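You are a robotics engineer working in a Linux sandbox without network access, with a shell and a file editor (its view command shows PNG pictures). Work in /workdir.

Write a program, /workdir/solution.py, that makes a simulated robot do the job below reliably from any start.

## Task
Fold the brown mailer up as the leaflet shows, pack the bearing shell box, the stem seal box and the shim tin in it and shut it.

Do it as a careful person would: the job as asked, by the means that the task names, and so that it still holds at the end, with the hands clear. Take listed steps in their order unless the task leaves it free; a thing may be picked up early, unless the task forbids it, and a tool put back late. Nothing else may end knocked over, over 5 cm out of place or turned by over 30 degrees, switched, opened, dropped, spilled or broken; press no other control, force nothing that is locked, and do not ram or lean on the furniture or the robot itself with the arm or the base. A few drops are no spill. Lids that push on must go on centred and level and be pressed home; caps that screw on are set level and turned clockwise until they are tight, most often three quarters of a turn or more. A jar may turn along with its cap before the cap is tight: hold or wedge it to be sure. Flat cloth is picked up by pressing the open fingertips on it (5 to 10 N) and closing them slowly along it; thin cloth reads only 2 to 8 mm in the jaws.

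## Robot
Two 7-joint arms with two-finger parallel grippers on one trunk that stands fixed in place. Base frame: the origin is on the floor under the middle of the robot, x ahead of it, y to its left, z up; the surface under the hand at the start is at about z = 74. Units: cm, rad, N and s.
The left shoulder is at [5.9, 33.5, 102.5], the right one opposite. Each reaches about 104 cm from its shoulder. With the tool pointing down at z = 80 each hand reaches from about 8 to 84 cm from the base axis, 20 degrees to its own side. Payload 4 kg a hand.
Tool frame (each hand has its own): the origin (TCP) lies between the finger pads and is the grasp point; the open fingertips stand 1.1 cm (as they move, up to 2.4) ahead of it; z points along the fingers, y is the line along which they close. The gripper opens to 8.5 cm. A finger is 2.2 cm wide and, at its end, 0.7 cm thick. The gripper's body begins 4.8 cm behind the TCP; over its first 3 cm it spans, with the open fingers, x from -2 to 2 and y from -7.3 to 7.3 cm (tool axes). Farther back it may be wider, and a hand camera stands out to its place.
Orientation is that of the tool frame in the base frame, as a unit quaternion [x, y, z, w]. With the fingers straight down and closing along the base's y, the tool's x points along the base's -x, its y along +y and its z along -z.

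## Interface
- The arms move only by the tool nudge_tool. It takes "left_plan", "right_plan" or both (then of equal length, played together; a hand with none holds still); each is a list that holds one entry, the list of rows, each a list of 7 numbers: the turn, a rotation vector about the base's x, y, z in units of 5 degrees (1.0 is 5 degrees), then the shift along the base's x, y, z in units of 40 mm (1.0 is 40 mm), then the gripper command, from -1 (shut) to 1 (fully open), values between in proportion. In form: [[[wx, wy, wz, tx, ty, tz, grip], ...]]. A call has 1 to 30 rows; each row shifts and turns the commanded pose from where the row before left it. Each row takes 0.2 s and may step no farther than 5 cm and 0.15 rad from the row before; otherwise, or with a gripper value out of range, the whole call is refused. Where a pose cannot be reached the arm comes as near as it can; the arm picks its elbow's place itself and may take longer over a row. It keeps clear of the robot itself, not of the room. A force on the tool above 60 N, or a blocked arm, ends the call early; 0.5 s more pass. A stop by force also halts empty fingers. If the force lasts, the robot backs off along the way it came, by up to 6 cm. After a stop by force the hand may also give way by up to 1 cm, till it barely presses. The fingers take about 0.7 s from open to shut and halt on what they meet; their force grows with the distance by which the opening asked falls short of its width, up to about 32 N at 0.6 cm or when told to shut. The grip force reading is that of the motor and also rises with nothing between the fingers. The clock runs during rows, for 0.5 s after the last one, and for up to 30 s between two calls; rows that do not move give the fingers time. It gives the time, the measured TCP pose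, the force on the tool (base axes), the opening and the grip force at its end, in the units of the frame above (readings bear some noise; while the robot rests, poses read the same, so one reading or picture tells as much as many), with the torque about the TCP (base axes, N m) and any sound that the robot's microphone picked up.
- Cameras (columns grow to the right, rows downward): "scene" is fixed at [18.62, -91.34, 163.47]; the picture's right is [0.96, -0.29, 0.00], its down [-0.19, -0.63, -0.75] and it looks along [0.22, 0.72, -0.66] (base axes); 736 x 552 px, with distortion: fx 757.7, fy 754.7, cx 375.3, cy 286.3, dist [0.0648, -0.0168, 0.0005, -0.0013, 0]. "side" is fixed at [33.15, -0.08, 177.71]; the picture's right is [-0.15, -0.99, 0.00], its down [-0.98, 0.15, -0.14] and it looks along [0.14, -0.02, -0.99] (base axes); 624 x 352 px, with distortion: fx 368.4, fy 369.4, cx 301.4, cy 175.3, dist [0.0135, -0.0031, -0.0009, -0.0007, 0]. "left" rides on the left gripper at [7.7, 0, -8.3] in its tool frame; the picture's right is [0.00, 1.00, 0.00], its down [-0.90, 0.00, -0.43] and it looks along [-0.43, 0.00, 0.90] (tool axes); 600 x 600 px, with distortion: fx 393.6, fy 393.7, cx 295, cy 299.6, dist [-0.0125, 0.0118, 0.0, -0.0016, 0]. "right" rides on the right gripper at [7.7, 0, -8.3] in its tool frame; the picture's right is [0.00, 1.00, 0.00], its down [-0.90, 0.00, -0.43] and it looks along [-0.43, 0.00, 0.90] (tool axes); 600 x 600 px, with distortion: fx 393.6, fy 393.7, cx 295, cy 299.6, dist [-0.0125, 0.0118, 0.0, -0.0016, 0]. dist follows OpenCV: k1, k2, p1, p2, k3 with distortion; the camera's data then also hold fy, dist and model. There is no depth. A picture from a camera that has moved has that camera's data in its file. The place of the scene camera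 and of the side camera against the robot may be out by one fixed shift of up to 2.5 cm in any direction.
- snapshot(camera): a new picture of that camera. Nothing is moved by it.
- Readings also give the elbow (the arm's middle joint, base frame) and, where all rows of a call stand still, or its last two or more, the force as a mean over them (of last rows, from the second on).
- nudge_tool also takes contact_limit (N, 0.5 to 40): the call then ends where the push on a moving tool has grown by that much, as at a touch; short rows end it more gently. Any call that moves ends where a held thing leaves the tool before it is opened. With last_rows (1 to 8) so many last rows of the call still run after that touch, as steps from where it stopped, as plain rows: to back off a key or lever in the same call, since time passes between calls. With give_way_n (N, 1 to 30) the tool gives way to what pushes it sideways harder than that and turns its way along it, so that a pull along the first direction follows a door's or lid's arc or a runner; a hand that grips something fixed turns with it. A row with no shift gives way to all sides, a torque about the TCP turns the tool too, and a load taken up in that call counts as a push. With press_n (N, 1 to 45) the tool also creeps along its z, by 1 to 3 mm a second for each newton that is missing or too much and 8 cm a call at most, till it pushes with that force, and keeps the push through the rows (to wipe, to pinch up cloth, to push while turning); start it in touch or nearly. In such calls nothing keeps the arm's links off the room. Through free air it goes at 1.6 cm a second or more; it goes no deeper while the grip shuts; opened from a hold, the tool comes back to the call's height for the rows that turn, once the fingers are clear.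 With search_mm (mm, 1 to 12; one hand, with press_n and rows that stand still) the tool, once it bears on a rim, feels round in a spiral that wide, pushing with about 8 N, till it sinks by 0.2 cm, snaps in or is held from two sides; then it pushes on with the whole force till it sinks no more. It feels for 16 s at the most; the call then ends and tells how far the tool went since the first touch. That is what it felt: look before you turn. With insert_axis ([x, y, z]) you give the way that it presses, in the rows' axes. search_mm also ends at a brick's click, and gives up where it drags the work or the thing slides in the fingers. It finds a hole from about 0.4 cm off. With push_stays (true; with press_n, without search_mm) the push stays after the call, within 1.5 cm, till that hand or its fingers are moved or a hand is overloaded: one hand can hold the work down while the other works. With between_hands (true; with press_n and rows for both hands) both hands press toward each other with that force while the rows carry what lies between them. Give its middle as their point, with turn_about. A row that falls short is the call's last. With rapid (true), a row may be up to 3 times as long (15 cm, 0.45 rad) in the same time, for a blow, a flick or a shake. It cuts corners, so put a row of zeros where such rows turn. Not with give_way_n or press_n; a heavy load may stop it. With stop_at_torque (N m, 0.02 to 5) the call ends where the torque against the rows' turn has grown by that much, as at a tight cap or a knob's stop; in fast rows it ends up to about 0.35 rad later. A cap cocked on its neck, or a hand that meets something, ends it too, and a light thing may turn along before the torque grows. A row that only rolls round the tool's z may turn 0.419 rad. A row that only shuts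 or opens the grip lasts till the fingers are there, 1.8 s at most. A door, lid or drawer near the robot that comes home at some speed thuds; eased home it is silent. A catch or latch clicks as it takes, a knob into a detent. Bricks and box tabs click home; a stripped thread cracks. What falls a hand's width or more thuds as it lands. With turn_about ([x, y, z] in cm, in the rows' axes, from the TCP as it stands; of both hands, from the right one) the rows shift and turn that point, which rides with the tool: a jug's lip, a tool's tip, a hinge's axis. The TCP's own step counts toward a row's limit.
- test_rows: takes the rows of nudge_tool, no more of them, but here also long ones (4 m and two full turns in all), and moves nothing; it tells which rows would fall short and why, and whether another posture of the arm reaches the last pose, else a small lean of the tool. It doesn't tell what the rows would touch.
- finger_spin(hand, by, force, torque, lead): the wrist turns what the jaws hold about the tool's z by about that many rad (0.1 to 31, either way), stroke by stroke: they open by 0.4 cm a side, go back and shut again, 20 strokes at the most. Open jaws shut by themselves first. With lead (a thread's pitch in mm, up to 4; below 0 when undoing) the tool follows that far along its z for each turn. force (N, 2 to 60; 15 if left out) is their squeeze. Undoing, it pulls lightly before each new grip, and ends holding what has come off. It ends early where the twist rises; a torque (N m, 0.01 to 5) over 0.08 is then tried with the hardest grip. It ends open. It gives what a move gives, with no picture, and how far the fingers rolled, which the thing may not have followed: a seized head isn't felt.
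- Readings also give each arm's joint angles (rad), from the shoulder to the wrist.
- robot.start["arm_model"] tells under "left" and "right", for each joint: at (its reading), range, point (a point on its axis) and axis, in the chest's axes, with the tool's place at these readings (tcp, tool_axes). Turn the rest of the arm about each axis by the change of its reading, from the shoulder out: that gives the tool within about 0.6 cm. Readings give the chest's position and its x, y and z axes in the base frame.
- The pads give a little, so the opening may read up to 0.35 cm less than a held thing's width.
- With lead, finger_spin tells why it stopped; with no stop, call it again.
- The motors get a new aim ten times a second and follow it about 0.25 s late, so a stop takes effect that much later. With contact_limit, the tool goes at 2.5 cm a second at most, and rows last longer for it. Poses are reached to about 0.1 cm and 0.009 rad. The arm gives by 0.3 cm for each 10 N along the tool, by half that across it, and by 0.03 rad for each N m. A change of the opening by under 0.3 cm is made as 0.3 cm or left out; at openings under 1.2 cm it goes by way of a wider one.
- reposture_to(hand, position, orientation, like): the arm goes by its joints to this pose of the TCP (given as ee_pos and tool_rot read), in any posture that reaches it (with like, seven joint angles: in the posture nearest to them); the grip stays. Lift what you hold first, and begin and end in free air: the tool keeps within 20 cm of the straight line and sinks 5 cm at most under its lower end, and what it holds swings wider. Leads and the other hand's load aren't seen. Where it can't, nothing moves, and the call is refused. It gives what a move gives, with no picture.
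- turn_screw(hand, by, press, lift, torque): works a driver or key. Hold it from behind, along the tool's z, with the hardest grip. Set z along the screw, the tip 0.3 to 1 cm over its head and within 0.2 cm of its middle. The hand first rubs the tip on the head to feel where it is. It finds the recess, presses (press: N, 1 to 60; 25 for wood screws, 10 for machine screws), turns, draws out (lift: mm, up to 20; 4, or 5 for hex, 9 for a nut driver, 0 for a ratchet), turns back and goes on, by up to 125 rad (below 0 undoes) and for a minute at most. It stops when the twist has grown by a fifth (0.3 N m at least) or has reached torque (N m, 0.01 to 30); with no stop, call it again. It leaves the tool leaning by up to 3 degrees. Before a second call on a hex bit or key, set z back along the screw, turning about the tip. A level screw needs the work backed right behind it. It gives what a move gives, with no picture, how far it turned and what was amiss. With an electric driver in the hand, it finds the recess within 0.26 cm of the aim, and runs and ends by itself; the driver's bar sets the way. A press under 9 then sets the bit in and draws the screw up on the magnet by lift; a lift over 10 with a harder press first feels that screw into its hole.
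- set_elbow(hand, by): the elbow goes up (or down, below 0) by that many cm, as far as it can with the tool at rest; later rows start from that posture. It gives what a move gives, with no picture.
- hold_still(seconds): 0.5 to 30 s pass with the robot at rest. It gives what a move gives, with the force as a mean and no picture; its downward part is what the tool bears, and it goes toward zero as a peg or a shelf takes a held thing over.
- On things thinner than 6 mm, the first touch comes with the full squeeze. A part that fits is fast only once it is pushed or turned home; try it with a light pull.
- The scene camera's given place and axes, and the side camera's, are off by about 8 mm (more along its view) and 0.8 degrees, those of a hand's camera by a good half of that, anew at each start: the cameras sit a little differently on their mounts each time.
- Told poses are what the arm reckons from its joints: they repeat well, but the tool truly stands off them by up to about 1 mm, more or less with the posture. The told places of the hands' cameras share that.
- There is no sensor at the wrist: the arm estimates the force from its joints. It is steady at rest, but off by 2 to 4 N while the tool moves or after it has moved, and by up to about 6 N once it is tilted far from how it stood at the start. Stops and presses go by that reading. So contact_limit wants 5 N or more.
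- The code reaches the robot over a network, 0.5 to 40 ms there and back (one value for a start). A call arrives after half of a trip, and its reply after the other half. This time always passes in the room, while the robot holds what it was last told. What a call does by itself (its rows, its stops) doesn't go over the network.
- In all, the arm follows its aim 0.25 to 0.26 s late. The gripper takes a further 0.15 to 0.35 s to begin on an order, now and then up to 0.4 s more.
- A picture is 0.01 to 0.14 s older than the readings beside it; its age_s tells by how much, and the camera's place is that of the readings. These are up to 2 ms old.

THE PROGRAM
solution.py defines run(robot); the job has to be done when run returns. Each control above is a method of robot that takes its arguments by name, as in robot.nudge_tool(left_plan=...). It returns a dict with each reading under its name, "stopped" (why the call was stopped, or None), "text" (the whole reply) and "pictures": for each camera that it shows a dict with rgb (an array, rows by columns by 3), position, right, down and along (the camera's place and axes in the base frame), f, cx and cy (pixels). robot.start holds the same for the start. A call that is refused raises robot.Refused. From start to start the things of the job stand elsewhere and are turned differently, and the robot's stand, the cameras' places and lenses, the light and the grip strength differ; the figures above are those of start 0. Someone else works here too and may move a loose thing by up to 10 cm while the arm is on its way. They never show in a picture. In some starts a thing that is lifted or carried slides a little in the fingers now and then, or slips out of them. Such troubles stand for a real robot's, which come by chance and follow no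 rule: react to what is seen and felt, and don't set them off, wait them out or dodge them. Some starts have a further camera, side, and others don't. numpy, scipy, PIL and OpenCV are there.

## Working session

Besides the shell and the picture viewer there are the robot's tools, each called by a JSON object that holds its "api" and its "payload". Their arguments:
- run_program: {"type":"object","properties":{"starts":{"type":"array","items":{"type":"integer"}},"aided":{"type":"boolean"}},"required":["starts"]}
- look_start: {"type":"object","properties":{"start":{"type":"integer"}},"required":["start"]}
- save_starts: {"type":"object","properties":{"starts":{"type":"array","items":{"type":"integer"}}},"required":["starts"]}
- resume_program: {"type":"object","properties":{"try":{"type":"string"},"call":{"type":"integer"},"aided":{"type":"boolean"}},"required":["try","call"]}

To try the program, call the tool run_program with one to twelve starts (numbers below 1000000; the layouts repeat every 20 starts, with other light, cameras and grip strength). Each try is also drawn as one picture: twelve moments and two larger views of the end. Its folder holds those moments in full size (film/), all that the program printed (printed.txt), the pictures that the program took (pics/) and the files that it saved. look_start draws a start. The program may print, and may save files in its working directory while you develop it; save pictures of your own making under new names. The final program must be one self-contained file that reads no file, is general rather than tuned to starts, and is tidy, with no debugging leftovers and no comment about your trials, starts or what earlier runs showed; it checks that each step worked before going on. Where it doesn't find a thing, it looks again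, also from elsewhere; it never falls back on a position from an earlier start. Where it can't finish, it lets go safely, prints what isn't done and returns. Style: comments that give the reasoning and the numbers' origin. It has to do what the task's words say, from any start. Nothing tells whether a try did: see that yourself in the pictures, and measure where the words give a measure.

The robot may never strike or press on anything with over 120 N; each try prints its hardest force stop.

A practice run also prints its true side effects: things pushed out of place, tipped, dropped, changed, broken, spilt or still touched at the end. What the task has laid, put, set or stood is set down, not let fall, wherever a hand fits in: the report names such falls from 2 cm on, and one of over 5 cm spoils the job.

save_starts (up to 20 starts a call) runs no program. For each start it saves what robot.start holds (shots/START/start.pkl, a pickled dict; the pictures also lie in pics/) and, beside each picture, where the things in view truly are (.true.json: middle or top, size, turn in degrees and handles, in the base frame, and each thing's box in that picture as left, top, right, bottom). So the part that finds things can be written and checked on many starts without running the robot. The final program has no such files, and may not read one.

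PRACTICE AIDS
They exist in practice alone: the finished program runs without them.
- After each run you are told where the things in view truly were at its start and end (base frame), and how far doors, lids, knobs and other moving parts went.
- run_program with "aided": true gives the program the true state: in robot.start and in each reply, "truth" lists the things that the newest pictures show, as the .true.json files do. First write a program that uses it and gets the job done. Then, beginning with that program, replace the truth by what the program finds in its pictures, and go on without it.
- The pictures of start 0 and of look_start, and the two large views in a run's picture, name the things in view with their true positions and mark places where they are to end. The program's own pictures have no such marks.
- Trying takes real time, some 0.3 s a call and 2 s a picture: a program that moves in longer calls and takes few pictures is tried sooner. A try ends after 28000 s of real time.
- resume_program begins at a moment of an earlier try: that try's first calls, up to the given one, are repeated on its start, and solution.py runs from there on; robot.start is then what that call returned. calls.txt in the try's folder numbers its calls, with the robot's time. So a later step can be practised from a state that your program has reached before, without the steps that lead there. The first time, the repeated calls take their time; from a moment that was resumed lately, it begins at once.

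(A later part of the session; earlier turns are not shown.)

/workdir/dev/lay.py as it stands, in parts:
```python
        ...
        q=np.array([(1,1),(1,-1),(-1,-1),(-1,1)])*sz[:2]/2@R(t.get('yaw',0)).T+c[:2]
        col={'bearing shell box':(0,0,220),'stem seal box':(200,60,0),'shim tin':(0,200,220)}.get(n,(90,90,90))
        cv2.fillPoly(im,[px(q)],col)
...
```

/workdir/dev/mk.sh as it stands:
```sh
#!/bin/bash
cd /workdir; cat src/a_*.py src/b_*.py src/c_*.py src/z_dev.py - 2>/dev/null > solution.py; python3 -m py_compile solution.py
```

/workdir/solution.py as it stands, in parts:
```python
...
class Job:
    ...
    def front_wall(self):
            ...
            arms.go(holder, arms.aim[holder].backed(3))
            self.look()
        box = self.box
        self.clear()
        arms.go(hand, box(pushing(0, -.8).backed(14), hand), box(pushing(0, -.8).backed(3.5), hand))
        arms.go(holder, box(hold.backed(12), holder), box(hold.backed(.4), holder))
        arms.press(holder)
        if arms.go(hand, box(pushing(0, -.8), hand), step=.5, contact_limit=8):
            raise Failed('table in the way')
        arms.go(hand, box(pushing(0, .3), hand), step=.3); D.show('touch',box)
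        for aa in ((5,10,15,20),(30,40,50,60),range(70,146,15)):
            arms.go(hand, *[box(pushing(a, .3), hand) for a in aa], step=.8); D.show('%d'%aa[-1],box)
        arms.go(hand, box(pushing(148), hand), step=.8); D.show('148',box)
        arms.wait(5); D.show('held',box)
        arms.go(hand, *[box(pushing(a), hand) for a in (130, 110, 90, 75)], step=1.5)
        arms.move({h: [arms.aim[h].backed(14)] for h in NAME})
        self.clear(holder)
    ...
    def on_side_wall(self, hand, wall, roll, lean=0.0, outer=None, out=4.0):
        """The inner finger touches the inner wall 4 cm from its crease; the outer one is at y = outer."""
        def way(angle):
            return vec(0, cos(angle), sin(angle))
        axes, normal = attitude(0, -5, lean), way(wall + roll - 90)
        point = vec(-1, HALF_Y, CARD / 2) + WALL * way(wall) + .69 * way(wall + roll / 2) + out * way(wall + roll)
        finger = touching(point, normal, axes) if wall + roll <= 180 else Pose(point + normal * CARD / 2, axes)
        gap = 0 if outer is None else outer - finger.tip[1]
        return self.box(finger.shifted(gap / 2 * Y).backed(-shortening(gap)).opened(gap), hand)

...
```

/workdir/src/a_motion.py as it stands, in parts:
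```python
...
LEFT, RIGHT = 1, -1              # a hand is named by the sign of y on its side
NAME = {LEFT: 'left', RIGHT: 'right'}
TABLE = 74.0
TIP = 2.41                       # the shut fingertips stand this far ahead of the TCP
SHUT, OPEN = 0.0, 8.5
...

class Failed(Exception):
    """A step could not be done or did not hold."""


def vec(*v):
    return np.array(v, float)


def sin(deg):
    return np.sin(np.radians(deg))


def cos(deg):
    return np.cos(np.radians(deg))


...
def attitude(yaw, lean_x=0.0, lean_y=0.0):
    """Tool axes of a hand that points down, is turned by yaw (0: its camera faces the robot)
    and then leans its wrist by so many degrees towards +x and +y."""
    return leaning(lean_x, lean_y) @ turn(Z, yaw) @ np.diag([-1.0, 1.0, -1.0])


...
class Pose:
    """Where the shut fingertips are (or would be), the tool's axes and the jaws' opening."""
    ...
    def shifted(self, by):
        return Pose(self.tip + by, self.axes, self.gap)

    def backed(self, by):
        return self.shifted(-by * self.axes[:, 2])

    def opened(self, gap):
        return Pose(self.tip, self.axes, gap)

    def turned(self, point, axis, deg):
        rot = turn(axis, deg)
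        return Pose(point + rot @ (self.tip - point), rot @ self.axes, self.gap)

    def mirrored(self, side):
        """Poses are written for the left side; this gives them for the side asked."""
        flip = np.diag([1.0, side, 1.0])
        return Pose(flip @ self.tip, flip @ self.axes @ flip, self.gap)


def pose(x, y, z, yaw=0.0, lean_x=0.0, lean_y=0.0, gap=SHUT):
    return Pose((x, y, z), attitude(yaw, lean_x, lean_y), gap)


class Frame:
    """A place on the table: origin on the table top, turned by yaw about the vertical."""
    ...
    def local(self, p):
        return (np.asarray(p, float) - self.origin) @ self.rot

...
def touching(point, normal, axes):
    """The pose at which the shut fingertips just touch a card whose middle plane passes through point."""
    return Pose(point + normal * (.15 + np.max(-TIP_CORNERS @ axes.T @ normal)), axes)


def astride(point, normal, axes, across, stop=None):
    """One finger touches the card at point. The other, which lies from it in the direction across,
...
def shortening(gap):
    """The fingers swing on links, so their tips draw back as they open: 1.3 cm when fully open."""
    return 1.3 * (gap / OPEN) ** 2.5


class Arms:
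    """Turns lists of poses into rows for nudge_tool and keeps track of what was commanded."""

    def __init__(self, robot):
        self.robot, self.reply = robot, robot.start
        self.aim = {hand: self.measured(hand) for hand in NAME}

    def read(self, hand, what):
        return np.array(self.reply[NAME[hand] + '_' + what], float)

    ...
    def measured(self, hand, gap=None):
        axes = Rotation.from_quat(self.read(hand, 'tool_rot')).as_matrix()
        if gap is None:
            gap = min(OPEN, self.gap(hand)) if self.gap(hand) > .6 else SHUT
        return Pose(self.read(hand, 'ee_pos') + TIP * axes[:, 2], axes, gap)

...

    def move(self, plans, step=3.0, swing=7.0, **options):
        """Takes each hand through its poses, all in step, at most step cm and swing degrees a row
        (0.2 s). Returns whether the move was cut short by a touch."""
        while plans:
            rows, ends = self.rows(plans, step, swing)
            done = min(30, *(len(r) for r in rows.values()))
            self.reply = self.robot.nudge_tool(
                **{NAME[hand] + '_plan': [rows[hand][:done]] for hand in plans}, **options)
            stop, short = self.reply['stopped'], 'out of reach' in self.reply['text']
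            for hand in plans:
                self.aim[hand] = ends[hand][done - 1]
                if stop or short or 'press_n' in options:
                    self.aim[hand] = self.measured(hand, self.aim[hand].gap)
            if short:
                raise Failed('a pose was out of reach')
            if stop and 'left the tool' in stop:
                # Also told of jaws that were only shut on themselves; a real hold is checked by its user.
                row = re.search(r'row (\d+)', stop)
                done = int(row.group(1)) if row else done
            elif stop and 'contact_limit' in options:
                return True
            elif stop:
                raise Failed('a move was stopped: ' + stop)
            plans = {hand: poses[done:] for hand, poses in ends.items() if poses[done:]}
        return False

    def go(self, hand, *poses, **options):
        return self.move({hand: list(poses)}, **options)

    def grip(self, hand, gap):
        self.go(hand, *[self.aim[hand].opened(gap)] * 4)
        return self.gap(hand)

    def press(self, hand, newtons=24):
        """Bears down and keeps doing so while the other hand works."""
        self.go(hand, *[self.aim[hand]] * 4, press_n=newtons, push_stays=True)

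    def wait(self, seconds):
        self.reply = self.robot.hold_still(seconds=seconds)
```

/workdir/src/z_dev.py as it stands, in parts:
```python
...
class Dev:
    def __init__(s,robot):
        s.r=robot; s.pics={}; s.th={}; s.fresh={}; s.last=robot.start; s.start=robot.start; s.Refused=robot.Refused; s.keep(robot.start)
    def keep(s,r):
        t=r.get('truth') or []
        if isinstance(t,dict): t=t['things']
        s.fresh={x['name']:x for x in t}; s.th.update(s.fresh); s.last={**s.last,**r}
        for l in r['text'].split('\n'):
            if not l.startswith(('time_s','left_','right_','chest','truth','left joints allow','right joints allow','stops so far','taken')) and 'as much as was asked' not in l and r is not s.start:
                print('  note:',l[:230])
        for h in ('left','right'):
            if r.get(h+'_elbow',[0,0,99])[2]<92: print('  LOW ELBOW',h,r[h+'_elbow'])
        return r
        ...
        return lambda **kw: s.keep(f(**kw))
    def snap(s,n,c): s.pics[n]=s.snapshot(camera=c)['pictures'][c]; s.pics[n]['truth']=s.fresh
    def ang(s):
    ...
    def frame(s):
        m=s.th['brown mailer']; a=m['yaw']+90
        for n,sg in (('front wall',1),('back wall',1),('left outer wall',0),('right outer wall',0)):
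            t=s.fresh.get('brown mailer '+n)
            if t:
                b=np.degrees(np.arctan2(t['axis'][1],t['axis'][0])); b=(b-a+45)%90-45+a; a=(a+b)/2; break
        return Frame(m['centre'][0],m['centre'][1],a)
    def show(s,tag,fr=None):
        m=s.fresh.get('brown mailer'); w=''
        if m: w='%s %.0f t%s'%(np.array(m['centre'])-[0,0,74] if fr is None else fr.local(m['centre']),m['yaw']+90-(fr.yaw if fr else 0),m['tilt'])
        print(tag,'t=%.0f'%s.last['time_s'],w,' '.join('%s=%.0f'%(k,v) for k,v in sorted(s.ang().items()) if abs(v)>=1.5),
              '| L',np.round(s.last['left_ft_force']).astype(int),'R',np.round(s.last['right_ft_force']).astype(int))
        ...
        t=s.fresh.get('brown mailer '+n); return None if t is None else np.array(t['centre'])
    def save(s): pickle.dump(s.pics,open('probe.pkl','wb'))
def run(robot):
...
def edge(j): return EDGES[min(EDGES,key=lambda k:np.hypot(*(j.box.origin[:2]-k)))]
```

```bash
cd /workdir; cp src/c_job.py dev/c_job_v2.py; python3 - <<'E'
s=open('src/a_motion.py').read()
s=s.replace('''class Failed(Exception):
    """A step could not be done or did not hold."""
''','''class Failed(Exception):
    """A step could not be done or did not hold."""
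''')
s=s.replace('''class Arms:
    """Turns''','''def from_shoulder(hand, point):
    return point - vec(5.9, 33.5 * hand, 102.5)


def stretch(hand, p):
    """From the shoulder to the wrist, which is 33.4 cm behind the fingertips (arm_model)."""
    return np.linalg.norm(from_shoulder(hand, p.backed(33.4).tip))


class Arms:
    """Turns''')
s=s.replace('''            if stop and 'left the tool' in stop:
                # Also told of jaws that were only shut on themselves; a real hold is checked by its user.
''','''            if stop and 'left the tool' in stop and not holding:
                # This is also told of jaws that were only shut on themselves.
''')
s=s.replace("def move(self, plans, step=3.0, swing=7.0, **options):","def move(self, plans, step=3.0, swing=7.0, holding=False, **options):")
s=s.replace("elif stop and 'contact_limit' in options:","elif stop and 'contact_limit' in options and 'left the tool' not in stop:")
s+='''
    def unwind(self, hand, p):
        """Goes to p by the joints: elbow up and out, the wrist wound so that it can turn inwards."""
        self.reply = self.robot.reposture_to(
            hand=NAME[hand], position=p.backed(TIP).tip.tolist(),
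            orientation=Rotation.from_matrix(p.axes).as_quat().tolist(), like=[-.35, .45, -.85, 1.5, .35, 1.35, 2.6])
        self.aim[hand] = self.measured(hand, self.aim[hand].gap)
'''
open('src/a_motion.py','w').write(s)
E
cat > src/c_job.py <<'E'


# The blank, in its own frame: origin under the floor's middle, x towards the lid, y to the left.
HALF_X, HALF_Y = 6.15, 10.32     # the floor's creases
WALL = 6.92                      # from a floor crease to the wall's top
CARD = .3


class Item:
    def __init__(self, name, size, slot, lean=0.0, offset=0.0):
        self.name, self.size, self.slot, self.lean, self.offset = name, vec(*size), slot, lean, offset
        self.round = size[0] == size[1]
        self.radius = size[0] / 2 if self.round else np.hypot(*size[:2]) / 2
        self.at = None

    def grasp(self, at):
        return at(pose(-self.offset, 0, .35, 0, self.lean, gap=self.size[1] + 2.4))


def way(angle):
    return vec(cos(angle), 0, sin(angle))


def distance_to(p, x_range, half_y):
    return np.hypot(max(x_range[0] - p[0], p[0] - x_range[1], 0), max(abs(p[1]) - half_y, 0))


class Job:
    def __init__(self, robot):
        self.robot, self.arms = robot, Arms(robot)
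        self.box = self.edge = self.goal = None
        self.angles = {}
        self.items = [Item('shim tin', (5.3, 5.3, 1.6), (2.5, -5.9), lean=-15),
                      Item('stem seal box', (7, 5, 1.7), (-1, 6.05)),
                      Item('bearing shell box', (8.5, 4.6, 1.7), (.3, -.55), offset=1.5)]

    # ---------------------------------------------------------------- looking

    def rest(self, hand):
        x, y = self.box.origin[:2]
        return pose(max(x - 7, 36), y + 20 * hand, TABLE + 27, 0, 0, 22 * hand)

    def clear(self, *hands):
        self.arms.move({hand: [self.rest(hand)] for hand in hands or NAME})

    def look(self, tag='look'):
        self.clear()
        D.look(self, tag)

    def survey(self):
        arms = self.arms
        for hand in NAME:
            arms.unwind(hand, pose(46, 24 * hand, TABLE + 28))
        for name, p in (('A', pose(36, 22, TABLE + 28, 0, 5)), ('B', pose(56, 28, TABLE + 28, 0, -20))):
            arms.move({hand: [p.mirrored(hand)] for hand in NAME})
            D.look(self, name)
        middle = Frame(*self.box.origin[:2], 0)
        arms.move({hand: [middle(pose(0, 17, 22, 90), hand)] for hand in NAME})
        D.look(self, 'C')
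        self.look('flat')
        self.edge = edge(self)
        self.goal = Frame(max(45, self.edge + 7), np.clip(self.box.origin[1], -10, 2), 0)

    def spot(self, item, hand):
        D.spot(self, item, hand)

    # ---------------------------------------------------------------- the three things

    def hand_for(self, at):
        return LEFT if at.origin[1] > self.box.origin[1] else RIGHT

    def ways_to_take(self, item, at, hand):
        """The frames in which the item may be taken, the least turn of the wrist first."""
        out = from_shoulder(hand, at.origin)
        ahead = np.degrees(np.arctan2(out[1], out[0]))
        turns = (20, 90, 160) if item.round else [(hand * (at.yaw - ahead) + 5) % 180 - 5]
        frames = [Frame(*at.origin[:2], ahead + hand * t) for t in turns]
        return [f for f in frames if all(28 < stretch(hand, item.grasp(f).shifted(z * Z)) < 71.5 for z in (0, 6))]

    def above(self, hand, p, height):
        p = p.shifted(height * Z)
        while stretch(hand, p) > 70:
            out = from_shoulder(hand, p.tip) * (1, 1, 0)
            p = p.shifted(-out / np.linalg.norm(out))
        return p

    def draw_near(self, item, hand):
        arms = self.arms
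        out = from_shoulder(hand, item.at.origin)
        place = Frame(*item.at.origin[:2], np.degrees(np.arctan2(out[1], out[0])))
        tip = place(pose(0, 0, item.size[2] + .7, 0, -35))
        arms.go(hand, tip.backed(14), tip.backed(.5))
        arms.go(hand, *[arms.aim[hand]] * 4, press_n=8)
        arms.go(hand, arms.aim[hand].shifted(place.rot @ X * (62 - np.hypot(*out[:2]))), step=.8, press_n=8)
        arms.go(hand, arms.aim[hand].backed(3), place(pose(-22, 0, 17, 0, -10, gap=7)))
        self.spot(item, hand)

    def pick(self, item):
        arms, hand = self.arms, self.hand_for(item.at)
        height = 17
        for _ in range(8):
            frames = self.ways_to_take(item, item.at, hand)
            if not frames:
                self.draw_near(item, hand)
                continue
            before = item.at
            arms.go(hand, self.above(hand, item.grasp(frames[0]), height))
            self.spot(item, hand)
            if height > 6 or np.linalg.norm(item.at.origin - before.origin) > 1.5:
                height = 6
                continue
            at = Frame(*item.at.origin[:2], min((f.yaw for f in self.ways_to_take(item, item.at, hand) + frames),
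                                                key=lambda yaw: abs(yaw - frames[0].yaw)))
            grasp = item.grasp(at)
            arms.go(hand, grasp.shifted(5 * Z), grasp.shifted(2 * Z))
            if not arms.go(hand, grasp, step=.5, contact_limit=8) and abs(arms.grip(hand, SHUT) - item.size[1]) < .6:
                print('  picked', item.name, arms.gap(hand))  #D
                return hand, at
            arms.grip(hand, grasp.gap)
            arms.go(hand, arms.aim[hand].shifted(5 * Z))
            height = 17
        raise Failed('could not take the ' + item.name)

    def carry(self, item, hand, *poses):
        self.arms.go(hand, *[p.opened(SHUT) for p in poses], step=2.5, swing=6, holding=True)
        if abs(self.arms.gap(hand) - item.size[1]) > .6:
            raise Failed('the %s slipped from the fingers' % item.name)

    def set_down(self, item, hand, p, room):
        arms = self.arms
        self.carry(item, hand, p.shifted(2 * Z))
        touch = arms.go(hand, p.opened(SHUT).shifted(-.1 * Z), step=.4, contact_limit=8, holding=True)
        print('  set', touch, arms.aim[hand].tip - p.tip, arms.gap(hand))  #D
        arms.grip(hand, item.size[1] + room)
        arms.go(hand, arms.aim[hand].shifted(3 * Z), step=1.5)

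    def route(self):
        """The places that the blank passes through: dragged to the table's edge, then squared up."""
        box = self.box
        start, goal = (vec(*f.origin[:2], f.yaw) for f in (box, self.goal))
        dragged = start - vec(max(self.overhang_missing(), 0), 0, 0)
        flat = [Frame(*p) for p in np.linspace(start, dragged, 4)]
        return flat, [Frame(*p) for yaw in (-5, 5) for p in np.linspace(dragged + yaw * Z, goal, 6)]

    def room_at(self, item, point):
        flat, standing = self.route()
        room = min([distance_to(f.local(point), (-6.3, 6.3), 25) for f in flat + standing] +
                   [distance_to(f.local(point), (-13.1, 31.4), 15.8) + 1 for f in flat] +
                   [distance_to(f.local(point), (-7, 8), 15.8) for f in standing]) - item.radius
        return min(room - 1, distance_to(self.goal.local(point), (6, 8), 15.3) - 13.5)

    def make_room(self, item):
        if self.room_at(item, item.at.origin) > 0:
            return
        hand = self.hand_for(item.at)
        known = np.array([i.at.origin for i in self.items] + [self.box.point((0, y, 0)) for y in (-25, 25)])
        spots = []
        for x in np.arange(self.edge + 8, self.box.origin[0] + 25):
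            for y in np.arange(known[:, 1].min() - 3, known[:, 1].max() + 3):
                point = vec(x, y, TABLE)
                reach = np.linalg.norm(from_shoulder(hand, point)[:2])
                apart = min(np.linalg.norm(point - i.at.origin) for i in self.items if i is not item)
                if hand * (y - self.box.origin[1]) > 0 and 38 < reach < 68 and apart > 10:
                    room = self.room_at(item, point)
                    spots.append((min(room, 1.5) - .02 * np.linalg.norm(point - item.at.origin), x, y))
        if not spots:
            return
        _, x, y = max(spots)
        print('park', item.name, item.at.origin, '->', x, y, self.room_at(item, vec(x, y, TABLE)))  #D
        out = from_shoulder(hand, vec(x, y, TABLE))
        to = Frame(x, y, np.degrees(np.arctan2(out[1], out[0])) + 20 * hand)
        hand, at = self.pick(item)
        self.carry(item, hand, item.grasp(at).shifted(2.8 * Z), item.grasp(to).shifted(2.8 * Z))
        self.set_down(item, hand, item.grasp(to), 2.4)
        self.arms.go(hand, self.above(hand, item.grasp(to), 12))
        self.spot(item, hand)
        self.clear(hand)

    def pack(self, item):
        arms, box = self.arms, self.box
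        hand, at = self.pick(item)
        x, y = item.slot
        first = np.clip(y, -1.8, 1.8)
        inside = item.grasp(Frame(*box.point((x, first, 0))[:2], box.yaw, TABLE + CARD))
        start = box.local(at.origin)
        aside = max(hand * start[1], 27) * hand
        low, beside = 2.8 * Z, item.grasp(Frame(*box.point((-2, 19 * hand, 0))[:2], box.yaw))
        path = [item.grasp(at).shifted(low)]
        if start[0] > 0:
            path += [item.grasp(Frame(*box.point((along, aside, 0))[:2], at.yaw)).shifted(low) for along in (start[0], -2)]
        self.carry(item, hand, *path, beside.shifted(low), beside.shifted(box.rot @ vec(0, -3 * hand, 9.5)),
                   inside.shifted(9.2 * Z))
        self.set_down(item, hand, inside, .7)
        if y != first:
            side = np.sign(y)
            def pushing(to, z):
                return box(pose(x, to - side * (item.size[1] / 2 + 1.35), z, 0, item.lean))
            arms.grip(hand, SHUT)
            arms.go(hand, pushing(first - .5 * side, 3.5), pushing(first - .5 * side, 2.4))
            touch = arms.go(hand, pushing(first - .5 * side, .9), pushing(y, .9), step=.5, contact_limit=8)
            print('  pushed', touch, box.local(arms.aim[hand].tip))  #D
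            arms.go(hand, pushing(y - .5 * side, .9))
        arms.go(hand, arms.aim[hand].shifted(10 * Z))
        D.spot(self, item, hand)
        self.look('packed')
        print('  in box', item.name, self.box.local(item.at.origin), item.at.yaw - self.box.yaw)  #D

    # ---------------------------------------------------------------- folding

    def overhang_missing(self):
        return self.box.point((-HALF_X - WALL, 4 * np.sign(self.box.yaw), 0))[0] - (self.edge - 2.2)

    def front_wall(self):
        arms = self.arms
        # The end of the wall that is nearer to the table's edge is lifted.
        end = 4 * np.sign(self.box.yaw)
        hand = LEFT if self.box.origin[1] < 0 else RIGHT
        holder = -hand
        lean = -20
        axes = attitude(90, lean)
        up, face = -axes[:, 2], vec(cos(lean), 0, -sin(lean))
        hinge = vec(-HALF_X, end * hand, CARD / 2)

        def pushing(angle, inside=0.0):
            along, outward = vec(-cos(angle), 0, sin(angle)), vec(-sin(angle), 0, -cos(angle))
            if angle < 90 + lean:
                return Pose(hinge + WALL * along + .15 * outward - 2 * up + (inside - 1.35) * face, axes)
            return touching(hinge + 5.2 * along, outward, axes)

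        hold = pose(4, (end * hand - 2) * hand * holder, CARD, 90, 10)
        for _ in range(5):
            need = self.overhang_missing()
            print('need', need)  #D
            if need < .4:
                break
            arms.go(holder, self.box(hold.backed(12), holder), self.box(hold.backed(.4), holder))
            arms.press(holder, 12)
            arms.go(holder, arms.aim[holder].shifted(-X * min(2 * need, 8)), step=.7, press_n=12)
            arms.go(holder, arms.aim[holder].backed(8))
            self.look('dragged')
        box = self.box
        arms.go(hand, box(pushing(0, -.8).backed(14), hand), box(pushing(0, -.8).backed(3.5), hand))
        arms.go(holder, box(hold.backed(12), holder), box(hold.backed(.4), holder))
        arms.press(holder)
        if arms.go(hand, box(pushing(0, -.8), hand), step=.5, contact_limit=8):
            raise Failed('table in the way')
        arms.go(hand, box(pushing(0, .3), hand), step=.3)
        angles = (5, 10, 15, 20, 30, 40, 50, 60, *range(70, 146, 15))
        arms.go(hand, *[box(pushing(a, .3), hand) for a in angles], box(pushing(148), hand), step=.8)
        arms.wait(5)
        D.show('held', box)
        arms.go(hand, *[box(pushing(a), hand) for a in (130, 110, 90, 75)], step=1.5)
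        arms.move({h: [arms.aim[h].backed(14)] for h in NAME})
        self.clear(holder)
        self.look('front')

    def back_wall(self):
        arms, box = self.arms, self.box
        hand = LEFT if box.yaw > 0 else RIGHT
        holder = -hand
        hold = self.take_front(holder, 3, 0)

        def holding(tilt):
            return box(hold.turned(vec(0, 25, 0), X, -tilt), holder)

        slant = 25
        along, camera = -vec(sin(slant), cos(slant), 0), vec(cos(slant), -sin(slant), 0)
        grasp = Pose((9.8, 11.7, CARD / 2), np.c_[camera, np.cross(along, camera), along])

        def turning(tilt, angle, flex):
            return box(grasp.turned(vec(0, 10, CARD / 2), X, flex).turned(vec(HALF_X, 0, CARD / 2), Y, -angle)
                       .turned(vec(0, -25, 0), X, tilt), hand)

        def flex(angle):
            return np.interp(angle, (50, 90, 120, 155), (15, 0, -10, -36))

        arms.go(holder, *[holding(t) for t in (5, 10, 15, 20)], step=1, swing=2.5)
        start = turning(20, 0, 0).opened(5)
        arms.go(hand, start.backed(9).shifted(8 * Z), start.backed(7), start)
        arms.grip(hand, SHUT)
        D.show('pinched %.2f' % arms.gap(hand), box)
        path = np.linspace((20, 0, 0), (0, 50, 15), 11)[1:]
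        arms.move({hand: [turning(*p) for p in path], holder: [holding(p[0]) for p in path]}, step=1, swing=3)
        self.let_go(holder)
        arms.go(hand, *[turning(0, a, flex(a)) for a in (*range(60, 121, 10), 128, 136, 143, 150, 155)], step=1, swing=4)
        arms.wait(5)
        D.show('held', box)
        arms.go(hand, *[turning(0, a, min(flex(a), -12)) for a in (145, 135, 120, 105, 90, 87)], step=1, swing=4)
        arms.grip(hand, 3)
        arms.go(hand, arms.aim[hand].backed(7), arms.aim[hand].backed(10).shifted(8 * Z))
        self.look('back')

    def take_front(self, hand, y, lean=15):
        arms, box = self.arms, self.box
        hold = pose(-HALF_X, y, 3.5, 90, 0, lean).turned(vec(-HALF_X, 0, CARD / 2), Y, self.angles['front'] - 90)
        arms.go(hand, box(hold.backed(12).opened(4), hand), box(hold.opened(4), hand))
        arms.grip(hand, SHUT)
        print('gap', arms.gap(hand))  #D
        return hold

    def let_go(self, hand, gap=4, back=8):
        self.arms.grip(hand, gap)
        self.arms.go(hand, self.arms.aim[hand].backed(back), self.rest(hand))

    def square_up(self):
        arms, box, goal = self.arms, self.box, self.goal
        hand = LEFT if box.origin[1] < 0 else RIGHT
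        hold = self.take_front(hand, 4)
        arms.go(hand, box(hold.shifted(.4 * Z), hand), goal(hold.shifted(.4 * Z), hand), goal(hold, hand), step=1, swing=3)
        self.box = goal
        self.let_go(hand)
        self.look('squared')

    def ears(self, hand, last):
        arms, box, holder = self.arms, self.box, -hand
        hold = pose(-.5, 5, CARD, 0, 0, 10)
        arms.go(holder, box(hold.backed(12), holder), box(hold.backed(.5), holder))
        arms.press(holder)
        for end in (1, -1):
            up, inward = vec(end * cos(84), 0, sin(84)), vec(-end * sin(84), 0, cos(84))
            hinge = vec(end * HALF_X, 10, CARD / 2) + 3.2 * up

            def pushing(angle):
                part = np.clip(angle / 90, 0, 1)
                axes = attitude(0, -15 * part, 55 - 15 * part) if end > 0 else attitude(0, 0, 15)
                along, outward = cos(angle) * Y + sin(angle) * inward, sin(angle) * Y - cos(angle) * inward
                return box(touching(hinge + 4 * along, outward, axes), hand)

            start = pushing(-40 if end > 0 else -25)
            arms.go(hand, start.backed(8).shifted(6 * Z), start.backed(6), start)
            arms.go(hand, *[pushing(a) for a in range(-15, 151, 15)], step=1.2)
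            arms.wait(4.5)
            arms.go(hand, *[pushing(a) for a in (135, 120, 100, 80, 65)], pushing(65).backed(9), step=1.5)
            if end > 0:
                arms.go(hand, box(pose(-2, 24, 14, 0, 0, 25), hand))
        if last:
            axes = attitude(0, 15, 50)
            up = lambda a: box(touching(vec(HALF_X + 5.3 * cos(a), 8, CARD / 2 + 5.3 * sin(a)), vec(sin(a), 0, -cos(a)), axes), hand)
            arms.go(hand, box(pose(-2, 24, 14, 0, 0, 25), hand), up(55).backed(14), up(55))
            arms.go(hand, up(70), up(80), up(91), step=.6)
            arms.wait(9)
            arms.go(hand, up(65), up(65).backed(14))
        arms.move({h: [arms.aim[h].backed(12 * (h == holder))] for h in NAME})
        self.look('ears')

    def on_side_wall(self, hand, wall, roll, lean=0.0, outer=None, out=4.0):
        """The inner finger touches the inner wall 4 cm from its crease; the outer one is at y = outer."""
        def way(angle):
            return vec(0, cos(angle), sin(angle))
        axes, normal = attitude(0, -5, lean), way(wall + roll - 90)
        point = vec(-1, HALF_Y, CARD / 2) + WALL * way(wall) + .69 * way(wall + roll / 2) + out * way(wall + roll)
        finger = touching(point, normal, axes) if wall + roll <= 180 else Pose(point + normal * CARD / 2, axes)
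        gap = 0 if outer is None else outer - finger.tip[1]
        return self.box(finger.shifted(gap / 2 * Y).backed(-shortening(gap)).opened(gap), hand)

    def raise_side(self, hand):
        arms, box, holder = self.arms, self.box, -hand
        hold = self.take_front(holder, 5)
        hold = hold.turned(vec(-HALF_X, 0, CARD / 2), Y, 89 - self.angles['front'])
        tilt, pivot = 19, HALF_Y + .15

        def holding(part):
            return box(hold.turned(vec(0, pivot, 0), X, -tilt * part), holder)

        arms.go(holder, holding(.5), holding(1), step=1, swing=2.5)
        D.show('tilt', box)
        path = [self.on_side_wall(hand, *p) for p in ((22, 14, 62), (45, 24, 46), (65, 32, 35), (85, 40, 30))]
        under = path[0]
        arms.go(hand, under.shifted(box.rot @ vec(0, 12 * hand, 8)), under.shifted(box.rot @ vec(0, 9 * hand, 0)), under)
        arms.go(holder, holding(.5), holding(0), step=1, swing=2.5)
        arms.go(hand, *path[1:], step=1.2)
        D.show('85', box)
        arms.wait(2)
        arms.go(hand, path[2], path[1], path[1].backed(8), self.rest(hand), step=2)
        self.let_go(holder)
        self.look('raised')

    def roll_side(self, hand, first):
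        arms, box, holder = self.arms, self.box, -hand
        if first:
            notch = box(pose(0, 10, 6, 90, 0, 10, 4.4), holder)
            arms.go(holder, notch.backed(10), notch.backed(1.5))
            arms.go(holder, notch, step=.3)
            arms.grip(holder, 2.8)
            arms.go(holder, arms.aim[holder].shifted(-.55 * Z), step=.2)
        else:
            hold = pose(-.5, 2, CARD, 0, 0, 8)
            arms.go(holder, box(hold.backed(12), holder), box(hold.backed(.5), holder))
            arms.press(holder)
        D.show('hold', box)
        pushing = lambda *p: self.on_side_wall(hand, *p)
        arms.go(hand, pushing(35, 15, 40).backed(8), pushing(35, 15, 40))
        arms.go(hand, pushing(50, 24, 35), pushing(65, 32, 28), pushing(80, 42, 10), pushing(85, 58), step=1)
        arms.go(hand, *[pushing(85, 58, 0, y) for y in np.linspace(9.3, 12.6, 7)])
        arms.go(hand, pushing(86, 76, 0, 12.5), pushing(86, 94, 0, 12.4), pushing(86, 112, 0, 12.1), step=.4)
        arms.go(hand, *[pushing(87, r, 0, y) for r, y in np.linspace((116, 11.9), (132, 11.1), 6)])
        arms.go(hand, *[pushing(89, r, 0, y, d) for r, y, d in np.linspace((135, 11.05, 4.2), (158, 10.7, 6.3), 8)])
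        D.show('158', box)
        arms.go(hand, *[box(pose(-1, y, 1.0, 0, -5, 0, g), hand) for y, g in np.linspace((9.2, 2.4), (10, 0), 5)])
        D.show('%.2f' % arms.gap(hand), box)
        arms.grip(hand, 2)
        top = box(pose(-1, 9.65, 7.7, 0, -5), hand)
        arms.go(hand, top.backed(.5).opened(2))
        arms.grip(hand, SHUT)
        arms.go(hand, top)
        arms.press(hand, 26)
        D.show('pressed %s' % box.local(arms.aim[hand].tip), box)
        arms.move({h: [arms.aim[h].backed(10)] for h in NAME})
        self.look('rolled')

    def flap(self, hand, deep=115):
        arms, box = self.arms, self.box
        crease = vec(HALF_X + .2, 0, 19.02)
        grasp = Pose(crease + (0, 6, 3), attitude(270, 0, 90))
        folded = lambda a: box(grasp.turned(crease, Y, -a), hand)
        start = folded(0).opened(5)
        arms.go(hand, box(pose(0, 26, 26, 180, 0, 45), hand), start.backed(12), start)
        arms.grip(hand, SHUT)
        D.show('pinch %.2f' % arms.gap(hand), box)
        arms.go(hand, *[folded(a) for a in np.linspace(0, deep, 13)[1:]], swing=5)
        D.show('deep', box)
        arms.wait(4)
        arms.go(hand, *[folded(a) for a in np.linspace(deep, .6 * deep, 6)[1:]], swing=5)
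        arms.grip(hand, 3)
        arms.go(hand, arms.aim[hand].backed(12).opened(SHUT))

    def wing(self, hand, deep=150):
        arms, box = self.arms, self.box
        axes = attitude(90, 0, 65)

        def pushing(angle, stop=None):
            along, outward = vec(-sin(angle), cos(angle), 0), vec(cos(angle), sin(angle), 0)
            return box(astride(vec(HALF_X, 9.2, 12.5) + 4 * along, outward, axes, X, stop), hand)

        arms.go(hand, pushing(-20).backed(10), pushing(-20))
        arms.go(hand, *[pushing(a) for a in (0, 15, 30, 45, 60, 75, 88)], step=1)
        arms.go(hand, *[pushing(88, x) for x in np.linspace(2.5, 7, 6)])
        arms.go(hand, *[pushing(a, x) for a, x in np.linspace((92, 7), (deep, 6.4), 12)], step=.4)
        D.show('deep', box)
        arms.wait(4)
        arms.go(hand, *[pushing(a, x) for a, x in np.linspace((deep, 6.4), (80, 7), 6)], pushing(80, 7).backed(10).opened(SHUT))
        self.clear(hand)

    def lid_flaps(self, hand):
        self.take_front(-hand, 5)
        if hand == LEFT:
            self.flap(hand)
        self.wing(hand)
        self.let_go(-hand)
        self.look('wing')

    def shut_lid(self, hand):
        arms, box, holder = self.arms, self.box, -hand
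        hinge = vec(HALF_X, 0, CARD / 2 + WALL)

        def on_flap(lid, flap, lean, gap=5.2):
            point = hinge + 11.95 * way(90 + lid) + 4.3 * way(90 + lid + flap)
            axes = attitude(90, lean)
            p = astride(point, way(lid + flap), axes, way(-lean))
            return box(p.shifted(gap / 2 * way(-lean)).backed(-shortening(gap)).opened(gap), hand)

        def on_lid(lid, lean, gap):
            point = hinge + 7.65 * way(90 + lid)
            p = astride(point, way(lid), attitude(90, lean), -way(-lean))
            return box(p.shifted(-gap / 2 * way(-lean)).backed(-shortening(gap)).opened(gap), hand)

        stop = box(touching(vec(HALF_X, 0, 5), X, attitude(0, 12, 60)), holder)
        arms.go(holder, stop.backed(22).shifted(box.rot @ vec(1, 0, 3)), stop.shifted(box.rot @ X), stop)
        start = on_flap(0, 58, 0)
        arms.go(hand, start.backed(6).shifted(box.rot @ vec(0, 20 * hand, 0)), start.backed(6), start)
        path = ((15, 72, -7), (30, 79, -14), (45, 88, -20), (52, 100, -20), (55, 112, -20), (60, 112, -25), (65, 112, -30))
        arms.go(hand, *[on_flap(*p) for p in path], step=.7)
        D.show('65', box)
        arms.go(hand, *[on_lid(65, -30, g) for g in np.linspace(5.2, 8, 6)])
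        arms.go(hand, *[on_lid(*p, 8) for p in ((72, -27), (80, -25), (86, -25), (90, -25), (92, -25))], step=.5)
        arms.wait(6)
        D.show('held', box)
        arms.move({h: [arms.aim[h].backed(14)] for h in NAME})
        self.look('shut')

    def do(self):
        self.survey()
        for item in self.items:
            self.make_room(item)
        self.front_wall()
        self.back_wall()
        self.square_up()
        self.ears(LEFT, False)
        self.ears(RIGHT, True)
        for hand in NAME:
            self.raise_side(hand)
        for hand in NAME:
            self.roll_side(hand, hand == LEFT)
        for item in self.items:
            self.pack(item)
        for hand in NAME:
            self.lid_flaps(hand)
        self.shut_lid(LEFT)
E
python3 - <<'E'
s=open('/workdir/src/z_dev.py').read()
s=s.replace("    def save(s)","""    def look(s,j,tag):
        fresh={}; tag='%02d_%s'%(len(s.pics),tag)
        for h in NAME:
            s.snap(tag+NAME[h][0],NAME[h]); fresh.update(s.fresh)
        s.fresh=fresh
        for h in NAME: s.pics[tag+NAME[h][0]]['truth']=fresh
        j.box=s.frame(); a=s.ang(); j.angles={'front':a.get('F',82)}
        for i in j.items:
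            t=s.th.get(i.name)
            if t: i.at=Frame(*t['centre'][:2],t['yaw'])
        s.show('== '+tag); print('     joints',j.arms.read(LEFT,'joint angles'),j.arms.read(RIGHT,'joint angles'),'call',s.calls)
    def spot(s,j,i,h):
        s.snap('%02d_%s'%(len(s.pics),i.name),NAME[h]); t=s.fresh.get(i.name)
        if t: i.at=Frame(*t['centre'][:2],t['yaw'])
        else: print('  UNSEEN',i.name)
    def save(s)""")
s=s.replace("s.r=robot;","s.r=robot; s.calls=-1;").replace("        t=r.get('truth') or []","        s.calls+=1; t=r.get('truth') or []")
s=s.replace("s.pics[n]['truth']=s.fresh","s.pics[n]['truth']=s.fresh; s.pics[n]['gap']=s.last.get(c+'_finger_gap')")
open('/workdir/src/z_dev.py','w').write(s)
E
dev/mk.sh <<'E'
def test(j):
    D.snap('x','side'); j.box=D.frame(); j.look()
    for i in j.items: j.pack(i)
    for hand in NAME: j.lid_flaps(hand)
    j.shut_lid(LEFT)
E
```

```text
(no output)
```

{"api": "resume_program", "payload": {"try": "045_start8", "call": 156, "aided": true}}

```text
start 8: the program ran to its end; ended at 568 s after 112 calls; force stops 0; side effects: none; picture: runs/050_start8/film.png
truly, at the start (base frame, cm): brown mailer middle [49.3, 3.4, 74.1], turned -88.0 degrees; bearing shell box middle [43.7, -29.4, 74.8], turned -174.0 degrees; brown mailer inside top [49.7, 3.4, 74.3], turned -88.0 degrees; stem seal box middle [58.2, 35.8, 74.8], turned 175.0 degrees; shim tin middle [72.9, -16.8, 74.8], turned -79.0 degrees; brown mailer right inner wall middle [50.0, -17.9, 74.2], turned to 0.0 degrees (shut 90.0, open 0.0); brown mailer right wall top middle [49.8, -14.2, 74.2], turned to 0.0 degrees (shut 90.0, open 0.0); brown mailer right outer wall middle [49.7, -10.4, 74.1], turned to -0.0 degrees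 (shut 90.0, open 0.0); brown mailer right front ear middle [40.2, -9.7, 74.2], turned to -0.0 degrees (shut 90.0, open 0.0); brown mailer left inner wall middle [48.6, 24.7, 74.1], turned to 0.0 degrees (shut 90.0, open 0.0); brown mailer left wall top middle [48.7, 21.0, 74.1], turned to 0.0 degrees (shut 90.0, open 0.0); brown mailer left outer wall middle [48.8, 17.2, 74.1], turned to -0.0 degrees (shut 90.0, open 0.0); brown mailer right back ear middle [59.2, -9.1, 74.1], turned to 0.0 degrees (shut 90.0, open 0.0); brown mailer left back ear middle [58.3, 16.4, 74.1], turned to 0.0 degrees (shut 90.0, open 0.0); brown mailer left front ear middle [39.4, 15.8, 74.1], turned to -0.0 degrees (shut 90.0, open 0.0); brown mailer left lid wing middle [68.0, 15.8, 74.1], turned to 0.0 degrees (shut 90.0, open 0.0)
truly, at the end (base frame, cm): brown mailer middle [42.9, 2.7, 74.1], turned -95.0 degrees; bearing shell box middle [43.3, 2.2, 75.1], turned 176.0 degrees; brown mailer inside top [43.3, 2.6, 74.3], turned -95.0 degrees; stem seal box middle [43.0, 8.9, 75.1], turned -3.0 degrees; shim tin middle [45.2, -3.2, 75.1], turned -78.0 degrees; brown mailer left lid wing middle [43.7, 11.9, 83.8], turned to 88.0 degrees (shut 90.0, open 0.0); brown mailer right lid wing middle [42.2, -6.6, 83.8], turned to 88.1 degrees (shut 90.0, open 0.0); brown mailer tuck flap middle [38.1, 3.1, 88.9], turned to 68.4 degrees (shut 90.0, open 0.0); brown mailer right wall top middle [42.1, -7.3, 81.1], turned to 82.9 degrees (shut 90.0, open 0.0); brown mailer left wall top middle [43.7, 12.7, 81.0], turned to 93.7 degrees (shut 90.0, open 0.0); brown mailer lid middle [44.9, 2.5, 85.5], turned to 40.6 degrees (shut 90.0, open 0.0); brown mailer left front ear middle [40.4,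 12.9, 77.5], turned to 89.6 degrees (shut 90.0, open 0.0); brown mailer right outer wall middle [42.1, -7.6, 77.6], turned to 89.6 degrees (shut 90.0, open 0.0); brown mailer left outer wall middle [43.8, 13.0, 77.6], turned to 89.6 degrees (shut 90.0, open 0.0); brown mailer right inner wall middle [42.1, -6.9, 77.7], turned to 96.5 degrees (shut 90.0, open 0.0); brown mailer left inner wall middle [43.7, 12.3, 77.6], turned to 85.7 degrees (shut 90.0, open 0.0)
truly, parts that move: brown mailer right inner wall turns from 90 (shut) to 0 (open) degrees: 0 at the start, 0 to 97.3 on the way, 96.5 at the end; brown mailer right wall top turns from 90 (shut) to 0 (open) degrees: 0 at the start, 0 to 82.9 on the way, 82.9 at the end; brown mailer right outer wall turns from 90 (shut) to 0 (open) degrees: -0 at the start, -0 to 89.7 on the way, 89.6 at the end; brown mailer right front ear turns from 90 (shut) to 0 (open) degrees: -0 at the start, -0 to 89.6 on the way, 89.6 at the end; brown mailer left inner wall turns from 90 (shut) to 0 (open) degrees: 0 at the start, 0 to 85.7 on the way, 85.7 at the end; brown mailer left wall top turns from 90 (shut) to 0 (open) degrees: 0 at the start, 0 to 94.8 on the way, 93.7 at the end; brown mailer left outer wall turns from 90 (shut) to 0 (open) degrees: -0 at the start, -0 to 89.6 on the way, 89.6 at the end; brown mailer right back ear turns from 90 (shut) to 0 (open) degrees: 0 at the start, 0 to 89.6 on the way, 89.6 at the end
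t0 F=90 lfe=90 li=85 lo=90 lt=95 ri=97 ro=90 rt=82 | L [-1  0  0] R [1 0 0]
     joints [-0.99  0.9  -1.88  1.83  0.63  1.33  2.18] [-0.79  1.03 -2.    1.83  0.79  1.42  1.9 ] call 48
  in box stem seal box [-0.4   5.99  0.  ] 1.786960629950432
  picked bearing shell box 4.59
  set False [ 0.   0.  -0.1] 4.59
== 16_packed t=438 [46.6  2.2  0.1] -5 t0 F=90 lfe=90 li=85 lo=90 lt=95 rfe=90 ri=97 ro=90 rt=82 | L [-2  0  1] R [ 1 -1 -1]
     joints [-0.98  0.9  -1.88  1.83  0.63  1.33  2.18] [-0.72  1.13 -2.11  1.84  0.89  1.53  1.78] call 65
  in box bearing shell box [ 0.44 -0.46  0.  ] 180.78696062995044
gap 0.27
pinch 0.31 t=456 [0.  0.  0.1] -0 t0 B=89 F=90 Lid=-2 T=2 lfe=90 rbe=90 ri=97 ro=90 rt=82 | L [0 2 3] R [1 0 0]
deep t=462 [0.  0.  0.2] -0 t0 B=88 F=90 T=116 lbe=90 lt=95 lw=-13 rbe=90 ri=97 ro=90 rt=82 | L [-3  0  6] R [2 1 0]
deep t=484 [ 0.11 -0.09  0.1 ] -1 t0 B=89 F=90 Lid=-2 T=67 lbe=90 li=85 lt=94 lw=146 rbe=90 ri=97 ro=90 rt=82 | L [-1  4  3] R [ 2 -1  0]
== 18_wing t=501 [46.6  2.2  0.1] -5 t0 F=90 T=67 lfe=90 li=85 lo=90 lt=94 lw=84 ri=97 ro=90 rt=82 | L [-1  1  0] R [2 0 0]
     joints [-1.    0.85 -1.83  1.82  0.58  1.29  2.24] [-0.73  1.11 -2.09  1.84  0.87  1.51  1.8 ] call 87
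gap 0.31
deep t=520 [0.37 0.33 0.1 ] 1 t0 B=91 F=91 Lid=2 lbe=90 lfe=90 li=85 lo=90 lt=94 rbe=90 ri=97 rt=82 rw=146 | L [-1  3 -1] R [ 1 -3 -2]
== 20_wing t=537 [47.   2.3  0.1] -5 t0 F=91 T=66 lfe=90 li=85 lo=90 lt=94 lw=82 ri=97 ro=90 rt=82 rw=85 | L [-1 -1 -1] R [ 1  0 -1]
     joints [-1.    0.85 -1.84  1.82  0.58  1.3   2.23] [-0.73  1.12 -2.1   1.84  0.87  1.52  1.8 ] call 101
  LOW ELBOW right [40.41, -52.68, 88.19]
  LOW ELBOW right [40.41, -52.68, 88.19]
  LOW ELBOW right [40.41, -52.68, 88.19]
65 t=552 [-0.1  -0.01  0.1 ] 0 t0 B=91 F=90 Lid=60 T=118 lfe=90 lt=95 lw=88 ri=97 ro=90 rt=83 rw=89 | L [-1  0  2] R [ 1 -1 -1]
  LOW ELBOW right [40.41, -52.68, 88.19]
  LOW ELBOW right [40.39, -52.7, 88.3]
  LOW ELBOW right [40.39, -52.7, 88.3]
held t=563 [ 0.01 -0.1   0.2 ] -1 t0 B=90 F=90 Lid=66 T=78 lfe=90 li=86 lt=94 lw=89 ri=97 rt=83 rw=89 | L [-2 11 29] R [ 3 -4 -1]
  note: stopped in row 4 (left hand): the held thing left the tool; the commanded pose is now the measured one
  LOW ELBOW right [37.99, -57.7, 90.7]
== 22_shut t=568 [42.9  2.7  0.1] -5 t0 F=90 Lid=41 T=68 lfe=90 li=86 lo=90 lt=94 lw=88 ri=96 ro=90 rt=83 rw=88 | L [1 0 2] R [ 2 -1  0]
     joints [-0.93  1.02 -2.    1.83  0.75  1.43  2.04] [-0.75  1.08 -2.05  1.83  0.85  1.48  1.83] call 112
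```

```bash
cd /workdir; head -30 runs/050_start8/printed.txt | cut -c1-220; cd dev; python3 -c "
import pickle;print(list(pickle.load(open('/workdir/runs/050_start8/probe.pkl','rb'))))"
```

```text
== 01_look t=348 [46.6  2.2  0.1] -5 t0 F=90 lfe=90 li=85 lo=90 lt=95 ri=97 ro=90 rt=82 | L [0 1 1] R [ 2  0 -1]
     joints [-0.98  0.9  -1.89  1.83  0.64  1.33  2.16] [-0.84  0.94 -1.93  1.83  0.71  1.34  1.99] call 4
  picked shim tin 5.27
  set False [ 0.   0.  -0.1] 5.27
  pushed False [ 2.5 -1.9  0.9]
== 06_packed t=380 [46.6  2.2  0.1] -5 t0 F=90 lfe=90 li=85 lo=90 lt=95 rfe=90 ri=97 ro=90 rt=82 | L [ 0  0 -1] R [ 2  0 -2]
     joints [-0.98  0.9  -1.89  1.83  0.64  1.33  2.16] [-0.79  1.03 -2.01  1.83  0.79  1.42  1.9 ] call 26
  in box shim tin [ 2.68 -5.7   0.  ] -73.21303937004957
  picked stem seal box 5.0
  set False [ 0.   0.  -0.1] 5.0
  pushed False [-1.   2.2  0.9]
== 11_packed t=418 [46.6  2.2  0.1] -5 t0 F=90 lfe=90 li=85 lo=90 lt=95 ri=97 ro=90 rt=82 | L [-1  0  0] R [1 0 0]
     joints [-0.99  0.9  -1.88  1.83  0.63  1.33  2.18] [-0.79  1.03 -2.    1.83  0.79  1.42  1.9 ] call 48
  in box stem seal box [-0.4   5.99  0.  ] 1.786960629950432
  picked bearing shell box 4.59
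  set False [ 0.   0.  -0.1] 4.59
== 16_packed t=438 [46.6  2.2  0.1] -5 t0 F=90 lfe=90 li=85 lo=90 lt=95 rfe=90 ri=97 ro=90 rt=82 | L [-2  0  1] R [ 1 -1 -1]
     joints [-0.98  0.9  -1.88  1.83  0.63  1.33  2.18] [-0.72  1.13 -2.11  1.84  0.89  1.53  1.78] call 65
  in box bearing shell box [ 0.44 -0.46  0.  ] 180.78696062995044
gap 0.27
pinch 0.31 t=456 [0.  0.  0.1] -0 t0 B=89 F=90 Lid=-2 T=2 lfe=90 rbe=90 ri=97 ro=90 rt=82 | L [0 2 3] R [1 0 0]
deep t=462 [0.  0.  0.2] -0 t0 B=88 F=90 T=116 lbe=90 lt=95 lw=-13 rbe=90 ri=97 ro=90 rt=82 | L [-3  0  6] R [2 1 0]
deep t=484 [ 0.11 -0.09  0.1 ] -1 t0 B=89 F=90 Lid=-2 T=67 lbe=90 li=85 lt=94 lw=146 rbe=90 ri=97 ro=90 rt=82 | L [-1  4  3] R [ 2 -1  0]
== 18_wing t=501 [46.6  2.2  0.1] -5 t0 F=90 T=67 lfe=90 li=85 lo=90 lt=94 lw=84 ri=97 ro=90 rt=82 | L [-1  1  0] R [2 0 0]
     joints [-1.    0.85 -1.83  1.82  0.58  1.29  2.24] [-0.73  1.11 -2.09  1.84  0.87  1.51  1.8 ] call 87
gap 0.31
deep t=520 [0.37 0.33 0.1 ] 1 t0 B=91 F=91 Lid=2 lbe=90 lfe=90 li=85 lo=90 lt=94 rbe=90 ri=97 rt=82 rw=146 | L [-1  3 -1] R [ 1 -3 -2]
== 20_wing t=537 [47.   2.3  0.1] -5 t0 F=91 T=66 lfe=90 li=85 lo=90 lt=94 lw=82 ri=97 ro=90 rt=82 rw=85 | L [-1 -1 -1] R [ 1  0 -1]
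     joints [-1.    0.85 -1.84  1.82  0.58  1.3   2.23] [-0.73  1.12 -2.1   1.84  0.87  1.52  1.8 ] call 101
  LOW ELBOW right [40.41, -52.68, 88.19]
['x', '01_lookl', '01_lookr', '03_shim tin', '04_shim tin', '05_shim tin', '06_packedl', '06_packedr', '08_stem seal box', '09_stem seal box', '10_stem seal box', '11_packedl', '11_packedr', '13_bearing shell box', '14_bearing shell box', '15_bearing shell box', '16_packedl', '16_packedr', '18_wingl', '18_wingr', '20_wingl', '20_wingr', '22_shutl', '22_shutr']
```

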